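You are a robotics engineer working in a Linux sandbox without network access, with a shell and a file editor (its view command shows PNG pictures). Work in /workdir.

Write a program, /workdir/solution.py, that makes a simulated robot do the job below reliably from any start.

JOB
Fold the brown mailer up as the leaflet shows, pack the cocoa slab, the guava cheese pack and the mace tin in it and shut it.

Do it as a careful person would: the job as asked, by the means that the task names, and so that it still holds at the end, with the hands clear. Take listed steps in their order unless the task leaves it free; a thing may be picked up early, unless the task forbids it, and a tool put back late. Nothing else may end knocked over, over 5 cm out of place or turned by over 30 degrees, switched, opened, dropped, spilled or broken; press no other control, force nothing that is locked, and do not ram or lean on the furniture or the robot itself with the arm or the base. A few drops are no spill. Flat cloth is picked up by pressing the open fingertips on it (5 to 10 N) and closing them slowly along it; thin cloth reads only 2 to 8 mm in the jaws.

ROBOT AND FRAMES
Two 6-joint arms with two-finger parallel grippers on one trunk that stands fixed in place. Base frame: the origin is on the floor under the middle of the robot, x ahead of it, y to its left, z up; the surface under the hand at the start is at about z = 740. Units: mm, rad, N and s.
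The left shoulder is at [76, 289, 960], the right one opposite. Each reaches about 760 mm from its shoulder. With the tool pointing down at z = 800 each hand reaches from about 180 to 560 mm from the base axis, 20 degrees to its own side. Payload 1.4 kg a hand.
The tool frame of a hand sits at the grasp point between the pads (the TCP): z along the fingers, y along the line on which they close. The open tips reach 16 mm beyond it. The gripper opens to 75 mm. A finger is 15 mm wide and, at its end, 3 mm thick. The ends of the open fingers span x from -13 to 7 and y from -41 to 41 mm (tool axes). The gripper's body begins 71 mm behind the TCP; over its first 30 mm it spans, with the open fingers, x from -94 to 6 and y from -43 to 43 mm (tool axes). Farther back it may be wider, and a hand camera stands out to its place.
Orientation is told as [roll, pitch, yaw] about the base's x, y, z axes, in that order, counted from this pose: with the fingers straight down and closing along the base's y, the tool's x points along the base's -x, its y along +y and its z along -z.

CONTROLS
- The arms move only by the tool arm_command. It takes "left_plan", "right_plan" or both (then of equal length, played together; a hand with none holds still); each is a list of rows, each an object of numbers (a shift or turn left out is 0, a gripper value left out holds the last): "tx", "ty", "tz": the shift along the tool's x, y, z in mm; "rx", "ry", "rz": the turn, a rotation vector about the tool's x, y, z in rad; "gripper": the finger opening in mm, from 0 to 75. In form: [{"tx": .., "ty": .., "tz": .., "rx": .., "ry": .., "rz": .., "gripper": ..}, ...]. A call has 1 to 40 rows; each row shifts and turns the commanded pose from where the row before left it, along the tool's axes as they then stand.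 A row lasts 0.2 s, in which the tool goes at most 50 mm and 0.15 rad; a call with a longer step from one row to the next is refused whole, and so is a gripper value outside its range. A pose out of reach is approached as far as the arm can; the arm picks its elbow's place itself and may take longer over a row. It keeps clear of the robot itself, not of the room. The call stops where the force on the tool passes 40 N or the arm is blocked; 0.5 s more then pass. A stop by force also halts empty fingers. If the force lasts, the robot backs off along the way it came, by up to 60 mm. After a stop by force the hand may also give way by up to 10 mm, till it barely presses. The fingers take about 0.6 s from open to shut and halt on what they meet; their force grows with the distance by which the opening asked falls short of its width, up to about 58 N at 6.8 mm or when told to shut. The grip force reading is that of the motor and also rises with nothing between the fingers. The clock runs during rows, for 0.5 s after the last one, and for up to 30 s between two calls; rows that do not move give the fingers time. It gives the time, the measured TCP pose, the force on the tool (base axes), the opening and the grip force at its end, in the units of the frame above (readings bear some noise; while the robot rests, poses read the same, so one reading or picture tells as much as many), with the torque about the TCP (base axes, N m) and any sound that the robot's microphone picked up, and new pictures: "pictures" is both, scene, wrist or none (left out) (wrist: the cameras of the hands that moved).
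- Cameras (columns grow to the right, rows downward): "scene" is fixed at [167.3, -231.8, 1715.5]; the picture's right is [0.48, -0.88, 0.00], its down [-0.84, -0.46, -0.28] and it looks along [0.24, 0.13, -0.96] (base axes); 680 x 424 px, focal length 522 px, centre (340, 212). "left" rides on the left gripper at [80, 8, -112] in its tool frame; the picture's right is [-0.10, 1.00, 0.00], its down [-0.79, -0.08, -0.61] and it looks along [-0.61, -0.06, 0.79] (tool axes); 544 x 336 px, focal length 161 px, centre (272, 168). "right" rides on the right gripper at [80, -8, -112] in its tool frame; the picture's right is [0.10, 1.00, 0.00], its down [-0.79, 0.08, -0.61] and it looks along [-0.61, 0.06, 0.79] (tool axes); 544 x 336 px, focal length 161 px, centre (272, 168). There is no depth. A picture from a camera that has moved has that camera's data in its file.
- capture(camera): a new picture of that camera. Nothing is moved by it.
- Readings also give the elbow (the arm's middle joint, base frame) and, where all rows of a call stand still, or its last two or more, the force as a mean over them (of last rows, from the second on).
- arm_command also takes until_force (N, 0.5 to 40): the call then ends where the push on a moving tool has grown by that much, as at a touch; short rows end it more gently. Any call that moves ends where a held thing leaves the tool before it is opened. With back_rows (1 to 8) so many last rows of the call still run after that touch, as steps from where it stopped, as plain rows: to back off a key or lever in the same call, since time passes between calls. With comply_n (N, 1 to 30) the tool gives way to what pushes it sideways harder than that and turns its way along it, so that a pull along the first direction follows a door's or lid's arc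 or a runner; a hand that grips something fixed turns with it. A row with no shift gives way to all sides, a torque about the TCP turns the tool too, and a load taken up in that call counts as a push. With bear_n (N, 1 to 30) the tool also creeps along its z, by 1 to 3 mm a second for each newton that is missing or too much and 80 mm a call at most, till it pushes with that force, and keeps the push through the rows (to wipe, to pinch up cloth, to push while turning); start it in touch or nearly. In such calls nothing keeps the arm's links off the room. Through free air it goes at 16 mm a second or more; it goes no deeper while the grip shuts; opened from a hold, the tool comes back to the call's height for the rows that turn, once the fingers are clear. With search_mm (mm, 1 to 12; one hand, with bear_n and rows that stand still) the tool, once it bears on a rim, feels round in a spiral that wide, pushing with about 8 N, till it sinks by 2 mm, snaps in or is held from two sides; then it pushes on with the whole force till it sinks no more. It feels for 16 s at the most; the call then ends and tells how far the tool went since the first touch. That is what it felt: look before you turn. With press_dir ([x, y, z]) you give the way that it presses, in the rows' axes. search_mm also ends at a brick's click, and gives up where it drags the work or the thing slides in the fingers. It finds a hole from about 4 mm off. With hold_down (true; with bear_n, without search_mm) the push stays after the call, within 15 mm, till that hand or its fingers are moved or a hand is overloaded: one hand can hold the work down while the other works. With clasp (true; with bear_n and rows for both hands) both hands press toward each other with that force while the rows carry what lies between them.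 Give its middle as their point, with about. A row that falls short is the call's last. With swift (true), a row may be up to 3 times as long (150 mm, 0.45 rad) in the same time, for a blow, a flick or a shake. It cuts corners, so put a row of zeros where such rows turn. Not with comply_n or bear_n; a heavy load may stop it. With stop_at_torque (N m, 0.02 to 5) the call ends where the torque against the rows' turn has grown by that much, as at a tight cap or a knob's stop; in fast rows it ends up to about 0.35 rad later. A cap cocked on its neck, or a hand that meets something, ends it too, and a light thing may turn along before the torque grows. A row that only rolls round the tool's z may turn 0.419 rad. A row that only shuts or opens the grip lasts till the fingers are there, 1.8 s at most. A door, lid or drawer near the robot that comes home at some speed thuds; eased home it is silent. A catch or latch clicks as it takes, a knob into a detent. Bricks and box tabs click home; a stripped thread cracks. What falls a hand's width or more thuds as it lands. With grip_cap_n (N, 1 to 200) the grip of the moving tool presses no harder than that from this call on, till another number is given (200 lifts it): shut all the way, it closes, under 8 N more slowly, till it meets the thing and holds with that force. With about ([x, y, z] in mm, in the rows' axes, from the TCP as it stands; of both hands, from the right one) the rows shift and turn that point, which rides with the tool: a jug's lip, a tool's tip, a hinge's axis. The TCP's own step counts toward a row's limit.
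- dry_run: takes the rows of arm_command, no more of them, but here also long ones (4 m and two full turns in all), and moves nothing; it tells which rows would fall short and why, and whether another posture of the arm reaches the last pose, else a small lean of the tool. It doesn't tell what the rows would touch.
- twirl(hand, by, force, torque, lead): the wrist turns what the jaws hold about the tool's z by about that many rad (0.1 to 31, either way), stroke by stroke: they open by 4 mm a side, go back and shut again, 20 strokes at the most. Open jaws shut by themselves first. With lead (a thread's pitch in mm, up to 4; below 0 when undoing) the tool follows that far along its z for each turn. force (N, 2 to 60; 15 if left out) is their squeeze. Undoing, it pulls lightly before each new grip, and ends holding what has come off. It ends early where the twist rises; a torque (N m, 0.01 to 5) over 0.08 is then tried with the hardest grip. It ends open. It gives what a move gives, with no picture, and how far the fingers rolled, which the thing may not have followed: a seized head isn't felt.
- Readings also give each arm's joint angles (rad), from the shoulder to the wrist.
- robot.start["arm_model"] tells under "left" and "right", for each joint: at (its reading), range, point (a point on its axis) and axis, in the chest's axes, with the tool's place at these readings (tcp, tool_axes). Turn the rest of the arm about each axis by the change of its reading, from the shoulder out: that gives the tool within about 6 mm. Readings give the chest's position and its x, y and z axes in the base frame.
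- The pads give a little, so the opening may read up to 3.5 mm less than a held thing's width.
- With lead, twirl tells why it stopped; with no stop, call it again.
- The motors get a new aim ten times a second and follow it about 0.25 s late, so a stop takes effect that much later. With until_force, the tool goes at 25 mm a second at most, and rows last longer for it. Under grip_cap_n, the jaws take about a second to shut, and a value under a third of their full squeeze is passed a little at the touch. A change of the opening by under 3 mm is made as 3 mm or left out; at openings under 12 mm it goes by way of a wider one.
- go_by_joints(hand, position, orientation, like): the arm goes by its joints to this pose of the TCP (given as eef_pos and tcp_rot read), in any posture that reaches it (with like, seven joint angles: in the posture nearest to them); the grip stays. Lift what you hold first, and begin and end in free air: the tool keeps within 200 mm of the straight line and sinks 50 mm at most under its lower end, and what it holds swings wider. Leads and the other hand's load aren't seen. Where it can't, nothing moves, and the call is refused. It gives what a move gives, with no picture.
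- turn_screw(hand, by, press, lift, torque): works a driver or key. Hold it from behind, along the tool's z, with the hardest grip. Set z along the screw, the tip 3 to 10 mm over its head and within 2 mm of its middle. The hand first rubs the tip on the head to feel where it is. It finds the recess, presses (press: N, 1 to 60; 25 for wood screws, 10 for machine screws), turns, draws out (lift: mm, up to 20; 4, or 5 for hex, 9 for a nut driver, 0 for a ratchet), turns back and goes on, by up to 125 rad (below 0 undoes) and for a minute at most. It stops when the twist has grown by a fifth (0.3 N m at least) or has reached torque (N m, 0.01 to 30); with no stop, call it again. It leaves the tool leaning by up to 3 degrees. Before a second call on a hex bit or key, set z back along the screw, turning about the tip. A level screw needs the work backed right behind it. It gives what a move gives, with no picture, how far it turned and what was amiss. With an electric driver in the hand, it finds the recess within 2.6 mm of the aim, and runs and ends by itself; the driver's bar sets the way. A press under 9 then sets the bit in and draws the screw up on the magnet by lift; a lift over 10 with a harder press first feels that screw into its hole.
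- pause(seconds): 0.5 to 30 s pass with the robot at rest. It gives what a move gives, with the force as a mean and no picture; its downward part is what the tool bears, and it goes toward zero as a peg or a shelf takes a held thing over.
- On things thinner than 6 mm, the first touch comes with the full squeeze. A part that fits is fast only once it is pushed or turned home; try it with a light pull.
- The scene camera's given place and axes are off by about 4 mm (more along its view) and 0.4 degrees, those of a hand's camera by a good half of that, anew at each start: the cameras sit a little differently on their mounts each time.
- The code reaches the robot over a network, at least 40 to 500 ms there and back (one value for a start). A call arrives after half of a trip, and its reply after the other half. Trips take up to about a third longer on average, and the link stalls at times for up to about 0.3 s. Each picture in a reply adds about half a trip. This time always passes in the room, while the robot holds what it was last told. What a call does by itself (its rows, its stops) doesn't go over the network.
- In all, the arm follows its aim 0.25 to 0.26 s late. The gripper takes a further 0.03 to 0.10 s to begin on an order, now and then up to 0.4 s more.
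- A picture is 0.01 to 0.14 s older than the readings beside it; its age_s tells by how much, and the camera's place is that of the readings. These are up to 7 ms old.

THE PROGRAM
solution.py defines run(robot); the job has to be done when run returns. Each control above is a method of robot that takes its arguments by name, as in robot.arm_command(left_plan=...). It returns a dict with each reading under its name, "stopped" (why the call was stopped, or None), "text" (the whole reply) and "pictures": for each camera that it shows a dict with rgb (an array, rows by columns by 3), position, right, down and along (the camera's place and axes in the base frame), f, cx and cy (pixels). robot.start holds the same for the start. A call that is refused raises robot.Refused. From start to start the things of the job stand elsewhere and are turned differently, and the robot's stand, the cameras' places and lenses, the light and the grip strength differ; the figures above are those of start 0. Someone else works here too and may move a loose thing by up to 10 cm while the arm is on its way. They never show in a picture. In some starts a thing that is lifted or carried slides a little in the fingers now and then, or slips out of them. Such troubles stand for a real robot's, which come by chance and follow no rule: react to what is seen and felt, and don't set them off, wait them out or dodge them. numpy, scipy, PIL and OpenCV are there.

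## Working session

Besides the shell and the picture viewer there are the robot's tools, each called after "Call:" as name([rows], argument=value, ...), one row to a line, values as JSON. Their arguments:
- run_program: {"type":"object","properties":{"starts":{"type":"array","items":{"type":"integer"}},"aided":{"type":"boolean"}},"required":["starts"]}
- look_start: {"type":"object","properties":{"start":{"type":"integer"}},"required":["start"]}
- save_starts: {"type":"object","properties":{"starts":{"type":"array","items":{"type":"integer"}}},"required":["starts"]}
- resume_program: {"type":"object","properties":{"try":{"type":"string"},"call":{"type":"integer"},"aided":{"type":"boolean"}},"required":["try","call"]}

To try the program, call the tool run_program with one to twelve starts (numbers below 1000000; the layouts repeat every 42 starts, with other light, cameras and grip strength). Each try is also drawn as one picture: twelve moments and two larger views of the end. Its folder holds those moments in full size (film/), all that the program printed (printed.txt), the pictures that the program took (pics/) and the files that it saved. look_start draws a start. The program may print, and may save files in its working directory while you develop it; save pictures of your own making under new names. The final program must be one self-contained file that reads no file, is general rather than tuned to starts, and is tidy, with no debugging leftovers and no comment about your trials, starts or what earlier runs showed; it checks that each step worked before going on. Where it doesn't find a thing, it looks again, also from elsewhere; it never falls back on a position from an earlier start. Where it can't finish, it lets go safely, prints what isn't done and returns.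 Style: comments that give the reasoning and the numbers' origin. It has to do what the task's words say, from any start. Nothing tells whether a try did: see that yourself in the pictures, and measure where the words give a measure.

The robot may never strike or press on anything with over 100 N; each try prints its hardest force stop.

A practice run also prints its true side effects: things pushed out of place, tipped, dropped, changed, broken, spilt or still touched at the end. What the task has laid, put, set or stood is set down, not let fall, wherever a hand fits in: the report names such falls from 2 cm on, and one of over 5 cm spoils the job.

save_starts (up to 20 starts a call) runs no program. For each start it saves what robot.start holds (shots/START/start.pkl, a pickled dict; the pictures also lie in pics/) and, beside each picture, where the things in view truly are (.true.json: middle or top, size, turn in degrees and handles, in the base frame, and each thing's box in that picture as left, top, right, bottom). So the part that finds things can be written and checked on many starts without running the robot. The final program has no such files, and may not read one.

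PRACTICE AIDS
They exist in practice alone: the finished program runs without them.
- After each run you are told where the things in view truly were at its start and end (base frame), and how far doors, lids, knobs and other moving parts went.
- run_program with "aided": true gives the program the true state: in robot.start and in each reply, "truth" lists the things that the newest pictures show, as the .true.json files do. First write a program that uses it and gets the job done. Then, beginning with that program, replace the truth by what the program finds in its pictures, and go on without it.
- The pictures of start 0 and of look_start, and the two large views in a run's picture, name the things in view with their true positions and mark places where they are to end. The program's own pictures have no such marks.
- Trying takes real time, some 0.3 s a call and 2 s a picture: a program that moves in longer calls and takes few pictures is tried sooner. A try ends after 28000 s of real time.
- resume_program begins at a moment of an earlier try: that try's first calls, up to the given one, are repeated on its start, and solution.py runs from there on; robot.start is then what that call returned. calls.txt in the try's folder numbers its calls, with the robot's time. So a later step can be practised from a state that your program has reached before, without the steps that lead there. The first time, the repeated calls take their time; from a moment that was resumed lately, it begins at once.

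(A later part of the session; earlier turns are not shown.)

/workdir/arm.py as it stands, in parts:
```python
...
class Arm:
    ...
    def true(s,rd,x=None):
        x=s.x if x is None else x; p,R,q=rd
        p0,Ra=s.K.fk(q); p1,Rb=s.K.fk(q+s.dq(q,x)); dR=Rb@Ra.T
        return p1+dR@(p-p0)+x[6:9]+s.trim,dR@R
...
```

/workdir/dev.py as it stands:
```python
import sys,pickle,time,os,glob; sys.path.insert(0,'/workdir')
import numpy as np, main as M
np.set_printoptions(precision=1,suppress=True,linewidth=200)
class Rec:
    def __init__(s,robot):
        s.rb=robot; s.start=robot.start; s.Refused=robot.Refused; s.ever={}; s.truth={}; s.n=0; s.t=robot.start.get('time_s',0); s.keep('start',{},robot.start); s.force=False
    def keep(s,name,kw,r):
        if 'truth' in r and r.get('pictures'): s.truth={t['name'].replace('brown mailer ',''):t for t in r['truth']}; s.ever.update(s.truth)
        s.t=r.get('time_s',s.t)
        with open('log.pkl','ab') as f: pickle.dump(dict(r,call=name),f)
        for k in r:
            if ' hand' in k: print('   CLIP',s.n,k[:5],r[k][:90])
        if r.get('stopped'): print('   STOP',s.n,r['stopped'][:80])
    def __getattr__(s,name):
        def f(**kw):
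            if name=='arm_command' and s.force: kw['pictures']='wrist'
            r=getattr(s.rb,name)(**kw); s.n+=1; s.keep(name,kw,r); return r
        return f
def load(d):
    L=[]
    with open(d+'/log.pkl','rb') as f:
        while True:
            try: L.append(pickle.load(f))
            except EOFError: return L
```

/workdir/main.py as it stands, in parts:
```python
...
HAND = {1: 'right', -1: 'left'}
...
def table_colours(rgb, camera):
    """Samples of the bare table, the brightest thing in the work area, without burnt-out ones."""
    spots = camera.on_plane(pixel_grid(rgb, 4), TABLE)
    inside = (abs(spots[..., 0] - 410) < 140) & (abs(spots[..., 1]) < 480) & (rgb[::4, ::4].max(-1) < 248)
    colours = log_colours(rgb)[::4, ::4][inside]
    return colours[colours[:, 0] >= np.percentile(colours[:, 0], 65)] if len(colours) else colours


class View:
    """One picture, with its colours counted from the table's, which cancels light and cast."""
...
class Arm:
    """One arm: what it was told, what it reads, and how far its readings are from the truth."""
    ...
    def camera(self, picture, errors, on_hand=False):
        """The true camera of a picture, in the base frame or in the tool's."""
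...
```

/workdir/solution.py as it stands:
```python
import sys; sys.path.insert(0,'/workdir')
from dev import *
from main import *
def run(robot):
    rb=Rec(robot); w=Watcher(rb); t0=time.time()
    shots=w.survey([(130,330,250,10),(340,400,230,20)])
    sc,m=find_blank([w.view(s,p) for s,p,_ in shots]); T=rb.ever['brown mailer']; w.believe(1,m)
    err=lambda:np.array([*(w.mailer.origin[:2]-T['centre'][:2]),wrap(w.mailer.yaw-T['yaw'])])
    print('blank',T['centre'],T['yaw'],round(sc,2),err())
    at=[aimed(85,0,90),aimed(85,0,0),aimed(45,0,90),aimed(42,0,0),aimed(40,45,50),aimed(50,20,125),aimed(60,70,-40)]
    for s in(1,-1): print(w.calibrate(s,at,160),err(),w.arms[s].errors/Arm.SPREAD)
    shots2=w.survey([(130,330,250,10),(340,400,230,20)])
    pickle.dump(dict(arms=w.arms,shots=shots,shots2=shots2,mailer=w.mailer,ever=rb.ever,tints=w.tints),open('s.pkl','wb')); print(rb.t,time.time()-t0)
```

```bash
cd /workdir && cat f2.py f3.py arm.py geo.py
```

```text
from fold import *
import opt
def _hit(w,g,side,an):
    P,T=opt.cloud(w,g,side); k=(T=='body')|(T=='wrist')|(T=='cam'); d,who=opt.dists(P[k][::2],an)
    return (NAMES+['table'])[who[d.argmin()]]+'/'+T[k][::2][d.argmin()] if d.min()<1.5 else None
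CHECK[0]=_hit
def turned(w,Q,o): o=A(*o); return W(o+Q@(w.p-o),Q@w.R,w.off,w.F,w.g)
PT=50; HB=HB.but(p=(-25,-15,2.8))
PINCH=W((-45,-51.5,42),ori((np.sin(PT*D),0,-np.cos(PT*D)),(-1,0,-1)),g=0)
FH=(0,-51.5,1.4)
def pinch_front(e,th=90):
    w=turned(PINCH,Rx((90-th)*D),FH); back=-w.R[:,2]
    e.go(left=[w.but(d=back*50+A(0,0,25),g=50)],v=150,grip_cap_n=200); align(e,'left')
    e.go(left=[w.but(g=50)],v=80); e.go(left=[w]*6,grip_cap_n=20); e.go(left=[PINCH]*2,pictures='wrist'); e.st('pinched','left'); print(gap(e,'left'))
def unpinch(e):
    w=PINCH.but(g=40); e.go(left=[PINCH,w,w,w,w.but(d=-w.R[:,2]*60+A(0,0,20))],v=120)
def back2(th,F=0):
    d,n=arc((0,1,0),th); r=np.interp(th,[40,92,120],[172,165,57]); u=np.interp(th,[15,45,90,120],[35,40,45,45])
    return W(A(u,51.5,1.4)+d*r-n*np.interp(th,[15,45,90,150],[22,11,1.5,3]),side(np.interp(th,[15,30,80,115],[25,18,17,45])),(6,0,16),n*F,0)
def front2(e):
    park(e,-1)
    for i in range(4):
        rock(e,'right',(35,-48.5,2.8),(0,-1,0),(1,0,0),-32,F=15)
        if ang(e,'front')>8: break
    e.go(left=[HF.but(d=(0,0,60))]*4,grip_cap_n=200,v=200); hold(e,'left',HF,28); front_push(e); unhold(e,'left',HF,70)
def tilt(a): return turned(PINCH,Ry(-a*D),(-128,0,0))
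def back_fold2(e,top=150):
    w=W((30,226,4),side(36),(6,0,16),g=0)
    e.go(right=[w.but(p=(190,90,110)),w.but(d=(100,-5,35))],v=150,grip_cap_n=200); align(e,'right')
    e.go(left=[tilt(7),tilt(14)],v=60,pictures='both'); e.st('tilted','left')
    e.go(right=[w.but(d=(70,0,0)),w],v=80,pictures='wrist'); e.st('under','right')
    e.go(left=[tilt(14),tilt(7),tilt(0)],right=[back2(15)],v=60); unpinch(e); e.b.cap('left'); e.b.cap('right'); e.st('let down'); e.relocate(); assert ang(e,'back')>3 or e.b.ever['brown mailer']['tilt']
def back_fold3(e,top=150):
    e.go(left=[HB.but(d=(0,0,80))]*3,grip_cap_n=200,v=200); hold(e,'left',HB,22,80)
    for a,b,F0,F1 in((15,50,.5,1.1),(50,92,1.1,1.2)):
        sweep(e,'right',back2,a,b,F0,F1,pictures='wrist'); e.st(f'back {b}','right')
    wait(e,6); sweep(e,'right',back2,92,55,1,.5); unhold(e,'left',HB,80); e.b.cap('left'); e.st('rest'); e.relocate(); hold(e,'left',FAR,26,80)
    for a,b,F0,F1 in((55,95,.5,1.5),(95,135,1.5,5),(135,top,5,13)):
        sweep(e,'right',back2,a,b,F0,F1,pictures='wrist'); e.st(f'back {b}','right')
    wait(e,20); sweep(e,'right',back_at,top,85,4,0); e.go(right=[back_at(80),back_at(80).but(d=(100,0,20))],pictures='both'); e.st('back done'); e.relocate()

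V=5
def lift2(a,F=0):
    r=np.interp(a,[2,20,50,94],[104,106,100,100]); p=A(83.3,0,1.4)+r*vec(a)
    return fork(p[0],p[2],np.interp(a,[2,30,94],[55,55,45]),np.interp(a,[5,50],[0,LEAN]),np.interp(a,[32,80],[0,45]),vec(a+90)*F,v=V)
def turn2(b,F=0):
    p=A(83.3,0,66.4)+np.interp(b,[100,145],[35,36])*vec(b)
    return fork(p[0],p[2],45,LEAN,45,vec(b+90)*F,v=V)
def swing(t,z=55,g=45,F=(0,0,0),gc=None): return fork(85.5,z,t,LEAN,g,F,finger=-1,v=V,gc=gc)
def roll2(e,s,skip=False):
    h=HN[s]; G=lambda x,**k: e.go(**{h:[mirror(w,s) for w in x]},**k); c='RL'[s<0]
    def S(t):
        a=true_angles(e.b.ever); m=e.b.ever['brown mailer']; print(t,[a[k+c] for k in('outer','top','inner','fear','bear','wing')],a['front'],a['back'],m['centre'],m['yaw'],gap(e,h),e.b.r[h+'_gripper_force'],e.tip(h),e.force(h),[l for l in e.b.r['text'].split('\n') if 'click' in l or 'sound' in l],e.b.r['stopped'] or '')
    for a,b,F0,F1 in((3,60,0,1.2),(60,94,1.2,1.4))*(not skip):
        n=10; G([lift2(x,F) for x,F in zip(np.linspace(a,b,n),np.linspace(F0,F1,n))],v=60,pictures='wrist'); S(f'lift {b}')
    if not skip: G([turn2(x,3) for x in(105,118,132,145)],v=40,pictures='wrist'); S('turn145')
    if s<0:
        w=GRIP.but(g=26); e.go(right=[GRIP,w,w,w,w.but(d=(0,0,60)),w.but(d=(90,0,70))],v=150)
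    G([swing(30,F=(-2,0,-2.5)),swing(20,F=(-1,0,-3))],v=40,pictures='wrist'); S('t20')
    G([swing(10,F=(0,0,-3)),swing(0,F=(0,0,-3))],v=40,pictures='wrist'); S('t0')
    G([swing(0,38,F=(0,0,-2.5)),swing(0,15,F=(0,0,-2))],v=40,pictures='wrist'); S('down')
    for cap in(25,35,40):
        G([swing(0,16,g,gc=0) for g in(40,33,26,20,15,11,10,10,10,10)],v=60,pictures='wrist',grip_cap_n=cap); S('squeezed')
        if gap(e,h)<10:
            for F in(8,13,17):
                r=G([swing(0,20,9,(0,0,-F),0)]*3,pictures='wrist',grip_cap_n=10); S(F)
                if r.get('heard'): break
            if r.get('heard'): break
        G([swing(0,17,g,gc=30) for g in(15,25,30)],v=60,pictures='wrist'); S('open')
    G([swing(0,20,g,gc=22) for g in(15,20,22,22)],v=60,pictures='wrist'); S('open')
def under_side(e):
    w=lift2(2); e.go(right=[w.but(d=(65,0,50))],v=150,pictures='wrist'); align(e,'right'); e.go(left=[tilt(5),tilt(11)],v=60,pictures='both'); e.st('tilted')
    e.go(right=[w.but(d=(50,0,0)),w.but(d=(-8,0,0))],v=80); e.go(left=[tilt(5),tilt(0),PINCH.but(F=(0,0,-8))],v=60,pictures='both'); e.st('down'); e.relocate()

def shift(e,x,y,yaw):
    e.B=Rz(yaw*D); e.c=A(x,y,TABLE); e.go(left=[PINCH]*2,v=60,w=.3,pictures='both'); e.st('shifted','left'); e.relocate()

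def clear_of(e,s,w):
    """swing round the outside of the lid wing to pose w"""
    h=HN[s]; p=e.tip(h)*A(s,1,1); R=mirror(W(p,e.B.T@e.at[h][1]),s).R
    e.go(**{h:[mirror(x,s) for x in(W((max(p[0],200),p[1],max(p[2],60)),R),w.but(p=(200,w.p[1],max(w.p[2],50))))]},v=200)

def tap_back(e):
    w=back_at(50).but(d=(-10,0,0)); clear_of(e,1,w); e.go(right=[w],v=120); sweep(e,'right',lambda a,F:back_at(a,F).but(d=(-10,0,0)),50,97,0,1.5,pictures='wrist'); e.st('tapB','right'); wait(e,2)
    e.go(right=[back_at(70),back_at(70).but(d=(140,0,10))],pictures='wrist'); e.st('rest')

GRIP=swing(0,30,9,gc=0)
def second(e):
    unpinch(e); e.go(left=[W((-200,-40,110),mirror(ear_at(-1,-45),-1).R,g=0)],v=200,grip_cap_n=200)
    e.go(right=[GRIP]*6,grip_cap_n=20); e.go(right=[GRIP.but(F=(0,0,-8))]*2,pictures='wrist'); e.st('gripped','right'); e.relocate()
    ear(e,-1,-1,145); clear_of(e,-1,ear_at(1,-30)); ear(e,-1,1,150); clear_of(e,-1,lift2(2))
    w=mirror(lift2(2),-1); T=lambda a:turned(GRIP,Ry(a*D),(84.7,0,0))
    e.go(left=[w.but(d=(-65,0,50))],v=150,pictures='wrist'); align(e,'left'); e.go(right=[T(3),T(7)],v=60,pictures='both'); e.st('tilted')
    e.go(left=[w.but(d=(-50,0,0)),w.but(d=(8,0,0))],v=80); e.go(right=[T(3),GRIP,GRIP.but(F=(0,0,-8))],v=60,pictures='both'); e.st('down'); e.relocate()
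    roll2(e,-1)
from f2 import *
BOX=dict(front=90,back=89,fearR=90,bearR=90,outerR=90,topR=85,innerR=95,fearL=90,bearL=90,outerL=90,topL=85,innerL=95)
WING=A((-30,25,-10,80),(0,25,0,80),(40,25,5,80),(70,25,15,80),(100,25,30,80),(130,25,42,65),(175,25,48,45))
def wing_at(ph,F=0,z=108,o=None):
    a=np.interp(ph,[30,70],[44,41])
    d=A(np.cos(ph*D),-np.sin(ph*D),0); n=A(-np.sin(ph*D),-np.cos(ph*D),0); p=A(72,51.5+np.interp(ph,[0,30,70,120],[0,-7,-6,0]),z)+d*a-n*5
    return W(p,aim(*(o or [np.interp(ph,WING[:,0],WING[:,k]) for k in(1,2,3)])),(0,0,16),n*F,0)
P2=W((-42,-51.5,50),ori((1,0,-1.05),(-1,0,-1)),g=0)
def wing(e,s,top=178,t=1):
    h,o=HN[s],HN[-s]; P=mirror(P2,s); back=-P.R[:,2]; at=lambda a,F=0:mirror(wing_at(a,F),s)
    e.go(**{o:[P.but(d=back*50+A(0,-5,25),g=40)]},v=150,grip_cap_n=200); sync(e,o)
    e.go(**{o:[P.but(g=40)]},v=80); e.go(**{o:[P]*6},grip_cap_n=20); e.go(**{o:[P.but(F=(0,0,-8))]*2},pictures='wrist'); e.st('pinched',o); e.relocate()
    w=at(-35); e.go(**{h:[w.but(p=(200*s,20,125)),w.but(d=(70*s,0,5)),w]},v=150,pictures='wrist')
    for a,b,F0,F1 in((-35,15,0,1.2),(15,50,1.2,1.6),(50,100,1.6,2),(100,150,2,2.5),(150,top,2.5,4)):
        sweep(e,h,at,a,b,F0,F1,pictures='wrist'); e.st(f'wing {b}',h)
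    wait(e,t); sweep(e,h,at,top,70,2,0); e.go(**{h:[at(70).but(d=(70*s,-10,20))]},v=120,pictures='both'); e.st('rest')
    w=P.but(g=40); e.go(**{o:[P,w,w,w,w.but(d=back*60+A(0,0,20)),w.but(d=back*60+A(-90*s,0,30))]},v=120)

LH=A(0,51.5,66.4)
def lid_frame(lam,ph):
    """corner point, unit vectors along lid and flap"""
    l=A(0,-np.sin(lam*D),np.cos(lam*D)); f=A(0,-np.sin((lam+ph)*D),np.cos((lam+ph)*D)); return LH+99.5*l,l,f
def flap_pinch(ph,g=0,b=28,gam=55,u=25,lam=0):
    c,l,f=lid_frame(lam,ph); U=A(1,0,0)
    return W(c+f*b+U*u,ori(-U*np.cos(gam*D)-f*np.sin(gam*D),U-f),g=g)
def cup(lam,ph,t,b,g,F=(0,0,0),u=15):
    """front fingertip on the flap, b from its hinge; tool t degrees from vertical, pointing to the back"""
    c,l,f=lid_frame(lam,ph); n=np.cross(f,A(1,0,0)); R=ori((0,np.sin(t*D),-np.cos(t*D)),(1,0,0))
    return W(c+f*b+n*1.4+A(u,0,0),R,(0,-np.sign(R[1,1])*g/2,16),F,g)
def local(e,p,R,**k): return W(e.B.T@(p-e.c),e.B.T@R,**k)
def pack1(e,name,level,tilt=25):
    t=e.b.ever[name]; c=A(*t['centre']); s=1 if c[1]<0 else -1; h=HN[s]
    d=A(np.cos(t['yaw']*D),np.sin(t['yaw']*D),0); d*=np.sign(d@(A(60,-300*s,0)-c))
    R=ori(-UP*np.cos(tilt*D)-d*np.sin(tilt*D),d); w=local(e,A(c[0],c[1],TABLE+4)-d*3,R,off=(0,0,16))
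    e.go(**{h:[W((240*s,-20,130),e.B.T@e.at[h][1])]},v=200)
    e.go(**{h:[w.but(d=(0,0,110),g=66),w.but(d=(0,0,40))]},v=200,grip_cap_n=200); e.go(**{h:[w,w]},v=80)
    e.go(**{h:[w.but(g=0)]*8},grip_cap_n=7,pictures='wrist'); print(name,gap(e,h),e.b.r[h+'_gripper_force'],e.tip(h))
    p=mirror(W((-3,-1,2.8+16*level+5),ori((-np.sin(tilt*D),0,-np.cos(tilt*D)),(1,0,0))),s)
    e.go(**{h:[w.but(d=(0,0,100)),p.but(p=(240*s,-12,105)),p.but(p=(p.p[0]+30*s,-8,105)),p.but(p=(p.p[0],-1,85))]},v=150,pictures='wrist'); e.relocate()
    e.go(**{h:[p,p]},v=60,pictures='wrist'); g=gap(e,h)+9; e.st('put',h)
    e.go(**{h:[p.but(g=g)]*3+[p.but(p=(p.p[0],-1,90)),p.but(p=(240*s,-20,130))]},v=100,pictures='both'); print(e.b.ever[name]); e.relocate()
def pack(e):
    e.go(right=[W((240,-20,130),e.B.T@e.at['right'][1])],v=200)
    for i,n in enumerate(('cocoa slab','guava cheese pack','mace tin')): pack1(e,n,i)
def prefold(e,top=78):
    at=lambda a,g=0,**k:flap_pinch(a,g,gam=58,**k); w=at(0,40); up=-w.R[:,2]
    e.go(right=[w.but(p=(170,20,200)),w.but(d=up*50+A(0,0,0))],v=150,grip_cap_n=200); e.go(right=[w],v=80); e.go(right=[at(0)]*6,grip_cap_n=15,pictures='wrist'); e.st('flap pinched','right')
    e.go(right=[at(a) for a in np.linspace(10,top,8)],v=80,pictures='both'); e.st('folded','right'); wait(e,12)
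    w=at(45,30); e.go(right=[at(65),at(55),at(45),w,w,w,w.but(d=-w.R[:,2]*60)],v=80,pictures='both'); e.st('rest'); e.relocate()
def cup2(lam,ph,F=0,g=45,u=15):
    t=np.interp(lam,[0,10,38,56,70],[15,10,8,22,22]); w=cup(lam,ph,t,np.interp(lam,[0,15,56,70],[49,45,40,30]),g,u=u)
    c,l,f=lid_frame(lam,ph); lean=np.interp(lam,[0,56],[32,15]); R=Ry(lean*D)@w.R
    return W(w.p,R,w.off+A(6,0,0),-np.cross(f,A(1,0,0))*F,g)
def lid_press(lam,F=0,s=62,g=75):
    c,l,f=lid_frame(lam,0); n=np.cross(l,A(1,0,0)); t=np.interp(lam,[68,90],[15,3]); R=Ry(15*D)@ori((0,np.sin(t*D),-np.cos(t*D)),(1,0,0))
    return W(LH+l*s+n*1.4+A(15,0,0),R,(6,np.sign(R[1,1])*g/2,16),-n*F,g)
def tuck(e):
    G=lambda x,**k:e.go(right=x,pictures='wrist',**k); w=cup2(0,35)
    G([w.but(d=(90,-10,25)),w.but(d=(0,-8,12))],v=120,grip_cap_n=200)
    G([cup2(0,45,.5),cup2(3,60,1.5),cup2(6,75,2.5)],v=50); e.st('75','right')
    G([cup2(8,90,3),cup2(10,105,3.5),cup2(12,116,3.5)],v=50); e.st('116','right'); wait(e,2)
    G([cup2(l,116,3.5) for l in(20,30,40)],v=50); e.st('l40','right')
    G([cup2(l,116,3.5) for l in(46,52)],v=50); e.st('l52','right')
    G([cup2(l,116,3.5) for l in(58,62)],v=50); e.st('l62','right')
    G([cup2(68,110,2.5)],v=50); e.st('l68','right')
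    G([lid_press(70,2,g=55),lid_press(72,3)],v=50); e.st('open','right')
    G([lid_press(80,5),lid_press(90,8)],v=50); e.st('home','right'); wait(e,10)
    G([lid_press(90),lid_press(90).but(d=(30,0,70))],v=80); e.st('free'); wait(e,20); e.b.cap('right'); e.b.cap('scene'); e.st('later')
class Servo:
    """carries a command offset that cancels the arm's lag"""
    def __init__(s,e,h,lim=35): s.e,s.h,s.b,s.lim=e,h,np.zeros(3),lim
    def go(s,ws,tag=None,gain=.8,**k):
        for i,w in enumerate(ws):
            s.e.go(**{s.h:[w.but(d=s.b)]},v=60,**k,**(dict(pictures='wrist') if tag and i==len(ws)-1 else {}))
            err=w.p-s.e.tip(s.h); s.b=s.b+gain*err; s.b*=min(1,s.lim/np.linalg.norm(s.b))
        if tag: s.e.st(tag,s.h); print('     err',err,'bias',s.b)
def tuck(e):
    G=lambda x,**k:e.go(right=x,pictures='wrist',**k); w=cup2(0,32)
    G([w.but(d=(90,-10,25)),w.but(d=(0,-8,12))],v=120,grip_cap_n=200); S=Servo(e,'right')
    f=lambda l,p,F:cup2(l,p).but(F=F)
    S.go([f(0,38,(0,0,0)),f(3,50,(0,0,-1)),f(6,62,(0,0,-2)),f(9,75,(0,0,-2.5))],'75')
    S.go([f(12,90,(0,0,-3)),f(14,104,(0,0,-3)),f(16,116,(0,0,-3))],'116')
    S.go([f(l,116,(0,0,-3)) for l in(22,28,34,40)],'l40')
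    S.go([f(l,116,(0,0,-3)) for l in(45,50)],'l50')
    S.go([f(l,116,(0,0,-3)) for l in(55,60)],'l60')
    S.go([f(66,111,(0,0,-3))],'l66')
    G([lid_press(68,2,g=55),lid_press(70,3)],v=50); e.st('open','right')
    G([lid_press(80,5),lid_press(90,8)],v=50); e.st('home','right'); print(e.b.r.get('heard')); wait(e,10)
    G([lid_press(90),lid_press(90).but(d=(30,0,70))],v=80); e.st('free'); wait(e,20); e.b.cap('right'); e.b.cap('scene'); e.st('later')
def rear(lam,s,t,g,F=0,u=15):
    """rear fingertip on the lid, s from its front corner"""
    c,l,f=lid_frame(lam,0); n=np.cross(l,A(1,0,0)); R=Ry(15*D)@ori((0,np.sin(t*D),-np.cos(t*D)),(1,0,0))
    return W(c-l*s+n*1.4+A(u,0,0),R,(6,np.sign(R[1,1])*g/2,16),(0,0,-F),g)
def tuck(e):
    G=lambda x,**k:e.go(right=x,pictures='wrist',**k); w=cup2(0,32)
    G([w.but(d=(90,-10,25)),w.but(d=(0,-8,12))],v=120,grip_cap_n=200); S=Servo(e,'right')
    f=lambda l,p,F:cup2(l,p).but(F=F)
    S.go([f(0,38,(0,0,0)),f(3,50,(0,0,-1)),f(6,62,(0,0,-2)),f(9,75,(0,0,-2.5))],'75')
    S.go([f(12,90,(0,0,-3)),f(14,104,(0,0,-3)),f(16,116,(0,0,-3))],'116')
    S.go([f(l,116,(0,0,-3)) for l in(22,28,34,40)],'l40')
    S.go([f(l,116,(0,0,-3)) for l in(45,50)],'l50')
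    S.go([rear(53,44,20,45,3),rear(58,46,18,45,3)],'r58')
    S.go([rear(63,47,16,45,3),rear(67,48,14,45,3)],'r67')
    S.go([rear(71,50,12,52,3)],'r71')
    S.go([rear(74,46,10,62,3)],'r74')
    S.go([rear(78,40,8,75,4),rear(83,35,5,75,5)],'r83')
    S.go([rear(88,30,2,75,7)],'r88'); print(e.b.r.get('heard'))
    S.go([rear(90,30,2,75,12)],'r90'); print(e.b.r.get('heard')); wait(e,10); e.st('held')
    w=rear(90,30,2,75); G([w,w.but(d=(30,0,70))],v=80); e.st('free'); wait(e,20); e.b.cap('right'); e.b.cap('scene'); e.st('later')
from vis import *
from scipy.optimize import least_squares
KP=A(80,80,80,12,12,12)
PRIOR=np.r_[.02,.015,.02,.05,.04,.04, 12,5,5, 2,2,2.5, .005,.005,.005, .003,.003]
class Arm:
    def __init__(s,h,start):
        s.h=h; s.s=1 if h=='left' else -1; s.K=Kin(start['arm_model'][h]); s.x=np.zeros(17)
        c=Cam.of(start['pictures'][h]); s.cam0=c; s.mR=rpy(start[h+'_tcp_rot']).T@c.R; s.mp=A(80,8*s.s,-112)
        s.q=s.K.at.copy(); s.trim=np.zeros(3)
    def read(s,r): return np.array(r[s.h+'_eef_pos']),rpy(r[s.h+'_tcp_rot']),np.array(r[s.h+'_joint angles'])[[0,1,3,4,5,6]]
    def dq(s,q,x=None):
        x=s.x if x is None else x
        p,R,P,X=s.K.fk(q,True); c=p+R@A(-44,0,-110); d=x[:6].copy()
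        for i in(3,4): d[i]+=(.007+x[12+i])*X[i]@np.cross((c-P[i])/1000,A(0,0,-10))
        return d
    def true(s,rd,x=None):
        x=s.x if x is None else x; p,R,q=rd
        p0,Ra=s.K.fk(q); p1,Rb=s.K.fk(q+s.dq(q,x)); dR=Rb@Ra.T
        return p1+dR@(p-p0)+x[6:9]+s.trim,dR@R
    def cam(s,rd,x=None):
        x=s.x if x is None else x; p,R=s.true(rd,x)
        return s.cam0.moved(p+R@(s.mp+x[9:12]),R@s.mR@rv(x[12:15]))
    def tool_of(s,cam):
        R=cam.R@(s.mR@rv(s.x[12:15])).T; return cam.p-R@(s.mp+s.x[9:12]),R
    def solve(s,p,R,F=None,off=(0,0,16),q0=None):
        """command that puts the true tool at (p,R), pushing with F at tool point off"""
        if F is not None: F=np.asarray(F,float); p=p+.55*(F-R[:,2]*(F@R[:,2]))
        q,e=s.K.ik(p-s.x[6:9]-s.trim,R,s.q if q0 is None else q0)
        qc=q-s.dq(q)
        if F is not None:
            F=np.asarray(F,float); qc=qc+s.K.jac(q).T@np.r_[F,np.cross(R@A(*off),F)]/1000/KP
        m=min((qc-s.K.rng[:,0]).min(),(s.K.rng[:,1]-qc).min(),qc[2]-.12)
        return s.K.fk(qc),q,e,m
    def tips(s,rgb,gap):
        c=s.cam0.moved(s.mp,s.mR); out=[]
        for y in([-1,1] if gap>20 else [0]):
            P=A(6,y*(gap/2+1.7),16); a=apex(rgb,c.px(P))
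            if a is not None: out.append((P,a))
        return out
    def calibrate(s,views,tips):
        """views: (reading, measured camera, information matrix)"""
        Ws=[]
        for rd,c,H in views:
            t=c.R@s.mR.T@(A(0,0,-20)-s.mp); G=np.eye(6); G[:3,3:]=-.01*np.cross(np.eye(3),t)
            C=G@np.linalg.inv(H/10)@G.T+np.diag(A(.8,.8,.7,.35,.35,.3)**2); Ws.append(np.linalg.inv(np.linalg.cholesky(C)))
        t0=s.mR.T@(A(0,0,-20)-s.mp)
        def res(x):
            r=[x/PRIOR]
            for (rd,c,H),W in zip(views,Ws):
                m=s.cam(rd,x); r.append(W@np.r_[c.p+c.R@t0-m.p-m.R@t0,100*lg(c.R@m.R.T)])
            c=s.cam0.moved(s.mp+x[9:12],s.mR@rv(x[12:15]))
            for P,a in tips: r.append((c.px(P)-a)/(.15*np.sqrt(len(tips))))
            return np.concatenate(r)
        f=least_squares(res,s.x,loss='soft_l1',f_scale=2,x_scale=PRIOR,max_nfev=15); s.x=f.x; return f
from ex import *
S_=A(0,15,35,50,58,63,72); XE=A(-6,-22,-42,-60,-78,-95,-95)
def hand_pts(gap,side):
    P=[];T=[]
    for s in np.r_[0:20:2.5,20:72.1:4]:
        xe=np.interp(s,S_,XE); th=np.interp(s,[0,35,70],[2.5,8,23])
        for x in np.linspace(xe,6,int((6-xe)/4)+2):
            for k in(-1,1):
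                for y in(0,th/2,th): P.append((x,k*(gap/2+y),16-s)); T.append('tip' if s<12 else 'finger')
    for x in np.linspace(-94,6,21):
        for y in np.linspace(-43,43,18):
            for z in np.linspace(-101,-56,10):
                if x in(-94,6) or abs(y)==43 or z in(-101,-56): P.append((x,y,z)); T.append('body')
    for z in np.arange(-195,-100,5):
        for a in np.arange(0,360,12)*D: P.append((-44+33*np.cos(a),33*np.sin(a),z)); T.append('wrist')
    for x in np.arange(0,100,4):
        for a in np.arange(0,360,45)*D: r=7 if x<70 else 15; P.append((x,8*side+r*np.cos(a),-118+r*np.sin(a))); T.append('cam')
    return np.array(P),np.array(T)
_C={}
def cloud(w,gap,side):
    k=(round(gap),side)
    if k not in _C: _C[k]=hand_pts(*k)
    P,T=_C[k]; return (P-w.off)@w.R.T+w.p,T
def poly_d(p,poly):
    a=np.array(poly,float); b=np.roll(a,-1,0); e=b-a; d=p[:,None]-a; t=np.clip((d*e).sum(-1)/(e*e).sum(-1),0,1)
    dist=np.linalg.norm(d-t[...,None]*e,axis=-1).min(1)
    with np.errstate(all='ignore'): c=((a[:,1]>p[:,None,1])!=(b[:,1]>p[:,None,1]))&(d[...,0]<e[:,0]*d[...,1]/e[:,1])
    return np.where(c.sum(1)%2==1,0,dist)
def clear(w,gap,side,ang,lim=8):
    P,T=cloud(w,gap,side); out=[]
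    for n,(R,t) in frames(ang).items():
        Q=(P-t)@R; m=np.abs(Q[:,2])<lim+3
        if not m.any(): continue
        d=np.hypot(poly_d(Q[m,:2],PAN[n][3]),np.maximum(np.abs(Q[m,2])-1.4,0))
        for part in('tip','finger','body','wrist','cam'):
            k=T[m]==part
            if k.any() and d[k].min()<lim: out.append(f'{n}/{part}:{d[k].min():.0f}')
    k=T!='tip'
    if P[k,2].min()<lim: out.append(f'table/{T[k][P[k,2].argmin()]}:{P[k,2].min():.0f}')
    return out
ST=pickle.load(open('/workdir/shots/34/start.pkl','rb')); ARM={h:Arm(h,ST) for h in('left','right')}
B0=Rz(-90*D); C0=A(365,0,740)
def place(x,y,yaw): B0[:]=Rz(yaw*D); C0[:]=(x,y,740)
def check(tag,h,w,gap,ang,lim=8,c0=C0):
    a=ARM[h]; R=B0@w.R; c,q,e,m=a.solve(c0+B0@w.p-R@w.off,R,B0@w.F,w.off,q0=a.K.at)
    HP=HAND@c[1].T+c[0]; x=HP[HP[:,2]<880,0]; x=x.min() if len(x) else 999
    print(tag,f'e={e:.0f} m={m:.2f} x={x:.0f}',' '.join(clear(w,gap,1 if h=='left' else -1,ang,lim)), '' if e<1 and m>.05 else q.round(2))
```

```bash
cd /workdir && ls runs/057_start34 | head -20; python -c "
import json,glob
t=json.load(open(glob.glob('shots/11/pics/*scene*.true.json')[0]))
for x in t['things']:
    if 'mailer ' not in x['name']: print(x)
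"; cat tmp/ortho.py tmp/top.py tmp/fake.py; for r in 052 057 058 060 061 064 065 066; do ls runs/${r}_start34/*.py 2>/dev/null; done
```

```text
calls.txt
film
film.png
log.pkl
log.txt
pics
printed.txt
solution.py
{'name': 'brown mailer', 'centre': [462.0, -156.0, 741.0], 'size': [166.0, 103.0, 3.0], 'yaw': -94.0, 'tilt': 0, 'foot_top_z': [740.0, 743.0], 'box': [354, 175, 419, 228]}
{'name': 'cocoa slab', 'centre': [439.0, 193.0, 748.0], 'size': [85.0, 45.0, 16.0], 'yaw': -112.0, 'tilt': 0, 'foot_top_z': [740.0, 756.0], 'box': [269, 254, 300, 272]}
{'name': 'guava cheese pack', 'centre': [623.0, 126.0, 748.0], 'size': [70.0, 42.0, 16.0], 'yaw': 129.0, 'tilt': 0, 'foot_top_z': [740.0, 756.0], 'box': [266, 184, 288, 211]}
{'name': 'mace tin', 'centre': [569.0, -406.0, 748.0], 'size': [62.0, 44.0, 16.0], 'yaw': 169.0, 'tilt': 0, 'foot_top_z': [740.0, 756.0], 'box': [432, 120, 452, 144]}
import sys,glob; sys.path.insert(0,'/workdir')
from main import *
import pickle
def views(d,key='shots2'):
    S=pickle.load(open(d+'/s.pkl','rb')); V=[]
    for s,p,q in S[key]:
        a=S['arms'][s]; a.joints=q; V.append(View(p['rgb'],a.camera(p,a.errors),np.median(S['tints'][s],0)))
    return S,V
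if __name__=='__main__':
    ims=[]
    for d in sorted(glob.glob(f'/workdir/runs/{sys.argv[1]}_*')):
        S,V=views(d); im=np.dstack([from_above(V,lambda v:v.rgb[...,k])[0] for k in range(3)]).clip(0,255).astype('u1')[::-1,::-1]; im=cv2.resize(im,None,fx=2,fy=2)
        for y in(-450,0,450): im[::4,int((720-y)/3)]=(0,255,255)
        for x in(250,600): im[int((860-x)/3),::4]=(0,255,255)
        cv2.putText(im,d.split('start')[1],(3,18),0,.6,(255,255,0),2); ims.append(im)
    while len(ims)%3: ims.append(ims[0]*0)
    cv2.imwrite('/workdir/tmp/m.png',np.vstack([np.hstack(ims[i:i+3]) for i in range(0,len(ims),3)])[...,::-1])
import sys; sys.path.insert(0,'/workdir')
from vis import *
ims=[]
for s in map(int,sys.argv[1:]):
    st=pickle.load(open(f'/workdir/shots/{s}/start.pkl','rb')); pic=st['pictures']['scene']; c=Cam.of(pic)
    X,Y=np.meshgrid(np.arange(900,50,-4.),np.arange(650,-650,-4.),indexing='ij'); x=c.px(np.stack([X,Y,0*X+740],-1))
    im=cv2.remap(pic['rgb'],x[...,0].astype('f4'),x[...,1].astype('f4'),cv2.INTER_LINEAR)
    for xx in(200,650,700): im[int((900-xx)/4),::3]=(0,255,255)
    for yy in(-400,0,400): im[::3,int((650-yy)/4)]=(0,255,255)
    cv2.putText(im,str(s),(3,14),0,.5,(255,255,0),2); ims.append(im)
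while len(ims)%6: ims.append(ims[0]*0)
cv2.imwrite('/workdir/tmp/m.png',np.vstack([np.hstack(ims[i:i+6]) for i in range(0,len(ims),6)])[...,::-1])
import sys; sys.path.insert(0,'/workdir')
from main import *
import pickle,time
class Fake:
    def __init__(s,n): s.start=pickle.load(open(f'/workdir/shots/{n}/start.pkl','rb')); s.r=dict(s.start); s.w=None; s.rows=0
    def arm_command(s,**k):
        for sd,h in HAND.items():
            if h+'_plan' in k:
                a=s.w.arms[sd]; s.r[h+'_eef_pos']=a.command[0]; s.r[h+'_tcp_rot']=Rotation.from_matrix(a.command[1]*(-1,1,-1)).as_euler('xyz'); s.r[h+'_joint angles']=np.insert(a.seed,2,0); s.r[h+'_finger_gap']=k[h+'_plan'][-1].get('gripper',s.r[h+'_finger_gap'])
                for r in k[h+'_plan']: assert np.linalg.norm([r['tx'],r['ty'],r['tz']])<50 and np.linalg.norm([r['rx'],r['ry'],r['rz']])<.15
                n=len(k[h+'_plan'])
        s.rows+=n; return s.r
    def pause(s,**k): return s.r
    def capture(s,camera): return s.start
if __name__=='__main__':
    for n in(0,7,9):
        f=Fake(n); w=f.w=Watcher(f); t=time.time(); w.survey([(130,330,250,10),(340,400,230,20)]); print(f.rows,time.time()-t)
        sc,m=find_blank([w.view(s,f.start['pictures'][HAND[s]]) for s in HAND]); print(sc,m.origin,m.yaw,time.time()-t); w.believe(1,m); w.learn=lambda *a:1
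        at=[aimed(85,0,90),aimed(85,0,0),aimed(45,0,90),aimed(42,0,0),aimed(40,45,50),aimed(50,20,125),aimed(60,70,-40)]
        print([w.calibrate(s,at,160) for s in HAND],f.rows,time.time()-t)
runs/052_start34/solution.py
runs/057_start34/solution.py
runs/058_start34/solution.py
runs/060_start34/solution.py
runs/061_start34/solution.py
runs/064_start34/solution.py
runs/065_start34/solution.py
runs/066_start34/solution.py
```

```bash
cd /workdir && for r in 056 057 058 059 060 061 064 066 069 070; do echo "== $r"; grep -v '^import\|^from' runs/${r}_start34/solution.py | cut -c1-330; done; cut -c1-170 runs/057_start34/printed.txt; python tmp/top.py 11 7 9 33 3 5 14 19 22 27 30 36 38 40 2 17 20 24
```

```text
== 056
def run(robot):
    e=Ex(robot,34); shift(e,328,-20,-110); back_fold2(e); back_fold3(e)
== 057
def run(robot):
    e=Ex(robot,34); park(e,1); shift(e,328,-20,-110); back_fold2(e); back_fold3(e)
== 058
def run(robot):
    e=Ex(robot,34); e.at['left']=(*e.at['left'][:2],e.B@A(0,0,-26),e.at['left'][3]); unhold(e,'left',FAR,70); pinch_front(e); shift(e,385,0,-90)
    e.go(left=[PINCH.but(F=(0,0,-8))]); ear(e,1,1); ear(e,1,-1); e.go(left=[PINCH]); under_side(e); roll2(e,1)
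== 059
def run(robot):
    e=Ex(robot,34); e.go(left=[PINCH.but(F=(0,0,-8))]); clear_of(e,1,ear_at(1,-30)); ear(e,1,1); assert ang(e,'bearR')>75; ear(e,1,-1); e.go(left=[PINCH]); under_side(e); roll2(e,1)
== 060
def run(robot):
    e=Ex(robot,34); sync(e,'right'); e.go(left=[PINCH.but(F=(0,0,-8))]); clear_of(e,1,ear_at(1,-30)); ear(e,1,1); assert ang(e,'bearR')>75; ear(e,1,-1); e.go(left=[PINCH]); under_side(e); roll2(e,1)
== 061
def run(robot):
    e=Ex(robot,34); tap_back(e); clear_of(e,1,lift2(2)); under_side(e); roll2(e,1)
== 064
def run(robot):
    e=Ex(robot,34); h='right'; c='R'; G=lambda x,**k: e.go(right=x,**k)
    def S(t):
        a=true_angles(e.b.ever); print(t,[a[k+c] for k in('outer','top','inner','fear','bear')],a['front'],a['back'],gap(e,h),e.b.r[h+'_gripper_force'],e.tip(h),e.force(h),[l for l in e.b.r['text'].split('\n') if not l.startswith(('left','right','chest','time','picture'))],e.b.r['stopped'] or '')
    G([swing(0,34,22,gc=22)]*2,v=40,pictures='wrist',grip_cap_n=200); S('start')
    G([swing(0,34,g,(0,0,0),0) for g in(18,13,9,9,9,9,9,9)],v=60,pictures='wrist',grip_cap_n=10); S('10')
    for F in(4,8,12,16):
        G([swing(0,30,9,(0,0,-F),0)]*3,pictures='wrist'); S(F)
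    G([swing(0,25,9,gc=0)]*2+[swing(0,25,g,gc=22) for g in(15,20,22,22)],v=60,pictures='wrist'); S('open')
== 066
def run(robot):
    e=Ex(robot,34); e.arm['left'].trim+=A(6.1,-.6,0); roll2(e,-1,True)
    w=mirror(swing(0,20,22,gc=22),-1); e.go(left=[w.but(d=(0,0,70)),w.but(d=(-90,0,80))],v=150,pictures='both'); e.st('free')
== 069
def run(robot):
    e=Ex(robot,34); e.arm['left'].trim+=A(6.1,-.6,0); pack(e); wing(e,1); wing(e,-1)
== 070
def run(robot):
    e=Ex(robot,34); e.arm['left'].trim+=A(6.1,-.6,0); wing(e,-1); e.go(left=[W((-240,-20,130),e.B.T@e.at['left'][1])],v=200); prefold(e); tuck(e)
shifted front=89 fearR=-29 fearL=-29 | [334, -16, 742] -109  l[-45.9 -50.   43.3]F[ 0.5 -0.3 -0.7]
    align [0.4 1.3 2.4] [ 0.5 -0.2 -0.1] 110
tilted front=90 fearR=-29 fearL=-29 bearL=1 outerL=6 topL=3 innerL=3 | [338, -9, 769] -109 13 l[-59.  -50.8  59.4]F[ 0.1 -0.3  0.7]
under front=90 fearR=-29 fearL=-29 bearL=2 outerL=7 topL=3 innerL=3 | [338, -9, 769] -109 13 r[ 30.3 224.9   6.2]F[-0.3  0.2 -0.4]
let down front=92 back=1 lid=0 fearL=-29 bearL=1 outerL=1 topL=1 innerL=1 | [339, -10, 748] -108 7
back 50 front=92 back=44 lid=10 fearR=-29 fearL=-29 bearL=1 outerL=1 topL=1 | [341, -10, 741] -106  r[ 43.2 165.4 117.9]F[-1.3 -0.1  2.2]
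back 92 front=92 back=78 lid=7 flap=-7 fearR=-29 fearL=-29 bearL=1 outerL=0 topL=1 | [339, -10, 741] -108  r[ 49.8  77.5 157.7]F[-1.1 -7.5  1.6]
rest front=91 back=49 lid=2 flap=-1 fearR=-29 fearL=-29 bearL=1 wingL=1 | [333, -5, 744] -109 3
back 95 back=89 lid=6 fearL=-29 bearL=1 topL=1 innerL=1 wingL=1 | [328, -3, 741] -111  r[ 45.9  37.5 153.4]F[-1.5 -1.1 -0.8]
back 135 back=137 lid=2 bearR=-2 fearL=-29 bearL=-3 topL=1 innerL=1 wingL=1 | [328, -3, 741] -111  r[49.5 -4.1 44.9]F[-3.3 -1.3 -7.2]
BODY right [45.   8.  38.3] 175.0
BODY right [45.   8.  38.3] 165.0
BODY right [45.   3.6 32.5] 158.0
BODY right [45.   3.6 32.5] 150.0
RESYNC  right None [('right hand out of reach, approached as far as the arm can', "row 3 (row 3: the arm would meet the robot's body; short by 6.0 mm and 0.017 rad)")]
back 150 back=141 lid=2 fearR=-29 bearR=-7 fearL=-29 bearL=-7 topL=1 innerL=1 | [328, -3, 741] -111  r[49.2 -8.7 41.6]F[0. 0. 0.]
RESYNC  right None [('right hand out of reach, approached as far as the arm can', "row 1 (row 1: the arm would meet the robot's body; short by 13.0 mm and 0.035 rad)")]
back done back=84 fearL=-29 bearL=-1 topL=1 innerL=1 wingL=1 | [327, -3, 741] -111 
```

View /workdir/tmp/m.png

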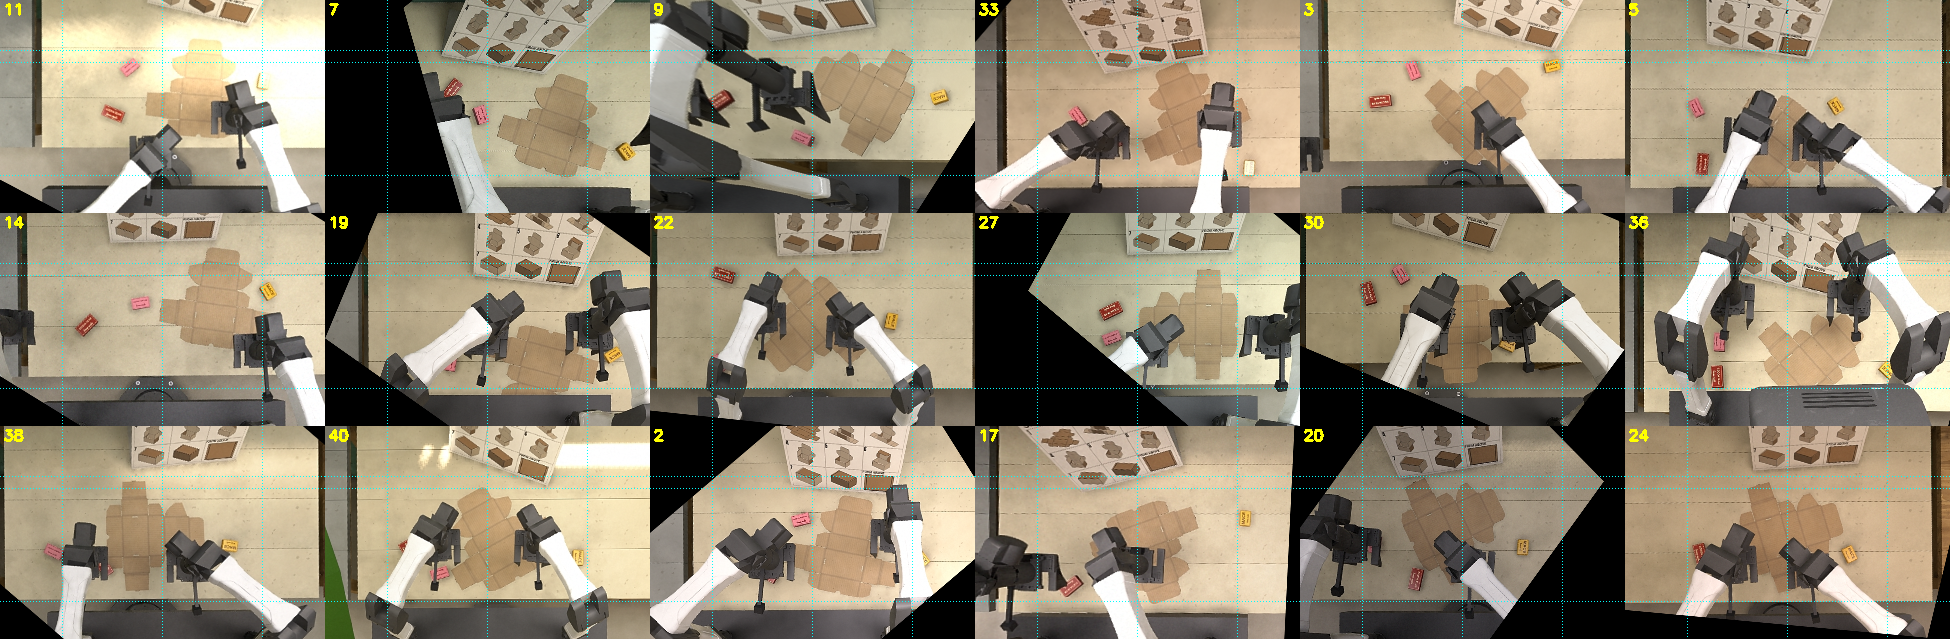

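```bash
cd /workdir && cat > tmp/col2.py <<'E'
import sys,glob,json,pickle; sys.path.insert(0,'/workdir')
from main import *
np.set_printoptions(precision=2,suppress=True,linewidth=200)
S={}; sizes=set(); crops={}
for n in range(42):
    st=pickle.load(open(f'shots/{n}/start.pkl','rb'))
    for s,h in HAND.items():
        a=Arm(s,st); p=st['pictures'][h]; cam=a.camera(p,a.errors); c=table_colours(p['rgb'],cam)
        if len(c)<100: continue
        v=View(p['rgb'],cam,np.median(c[:,1:],0))
        for t in json.load(open(glob.glob(f'shots/{n}/pics/*{h}*.true.json')[0]))['things']:
            if 'mailer' in t['name']: continue
            sizes.add((t['name'],*t['size'])); l,tp,r,b=t['box']
            if r-l<14 or b-tp<10 or l<0 or tp<0 or r>543 or b>335: continue
            sl=np.s_[tp:b,l:r]; m=((v.red[sl]>.25)|(v.blue[sl]<-.4))&(v.known[sl]>0)
            if m.mean()<.15: print(n,h,t['name'],m.mean().round(2)); continue
            S.setdefault(t['name'],[]).append([np.median(x[sl][m]) for x in(v.light,v.red,v.blue)])
            if len(crops.setdefault(t['name'],[]))<14 and r-l>24: crops[t['name']].append(cv2.resize(p['rgb'][max(tp-5,0):b+5,max(l-5,0):r+5],(110,90)))
print(sizes)
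for k,x in S.items(): print(k,len(x),'\n',np.percentile(x,[0,5,50,95,100],0).T)
cv2.imwrite('tmp/m.png',np.vstack([np.hstack((c+[c[0]*0]*14)[:14]) for c in crops.values()])[...,::-1])
E
python tmp/col2.py
```

```text
Traceback (most recent call last):
  File "/workdir/tmp/col2.py", line 13, in <module>
    sizes.add((t['name'],*t['size'])); l,tp,r,b=t['box']
                                                ~^^^^^^^
KeyError: 'box'
```

View /workdir/tmp/m.png

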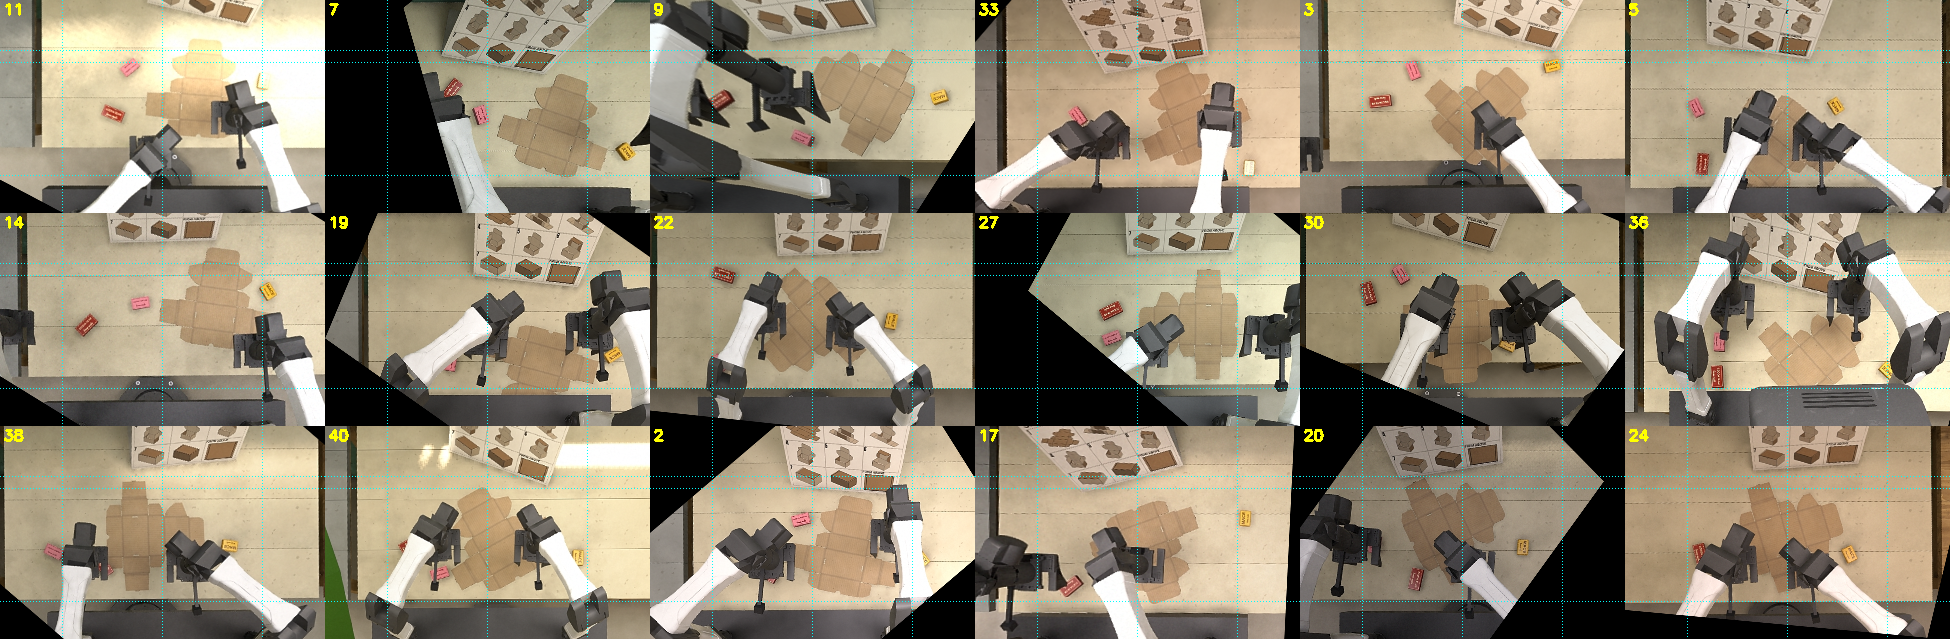

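```bash
cd /workdir && sed -i "s/l,tp,r,b=t\['box'\]/l,tp,r,b=t.get('box',(0,0,0,0))/" tmp/col2.py && python tmp/col2.py && python -c "
import cv2; a=cv2.imread('/workdir/tmp/m.png'); print(a.shape)"
```

```text
6 right mace tin 0.14
11 right mace tin 0.15
20 left cocoa slab 0.14
24 right mace tin 0.09
27 left cocoa slab 0.05
33 right mace tin 0.03
39 right mace tin 0.06
{('cocoa slab', 85.0, 45.0, 16.0), ('mace tin', 62.0, 44.0, 16.0), ('guava cheese pack', 70.0, 42.0, 16.0)}
cocoa slab 76 
 [[-1.54 -1.33 -0.92 -0.63 -0.5 ]
 [ 0.33  0.38  0.53  0.71  0.83]
 [-0.27 -0.19 -0.07  0.04  0.11]]
guava cheese pack 75 
 [[-0.81 -0.74 -0.5  -0.28 -0.16]
 [ 0.3   0.35  0.44  0.5   0.5 ]
 [ 0.14  0.18  0.2   0.23  0.24]]
mace tin 67 
 [[-0.82 -0.39 -0.16 -0.04 -0.  ]
 [ 0.1   0.12  0.17  0.2   0.22]
 [-1.1  -1.02 -0.78 -0.49 -0.46]]
(270, 1540, 3)
```

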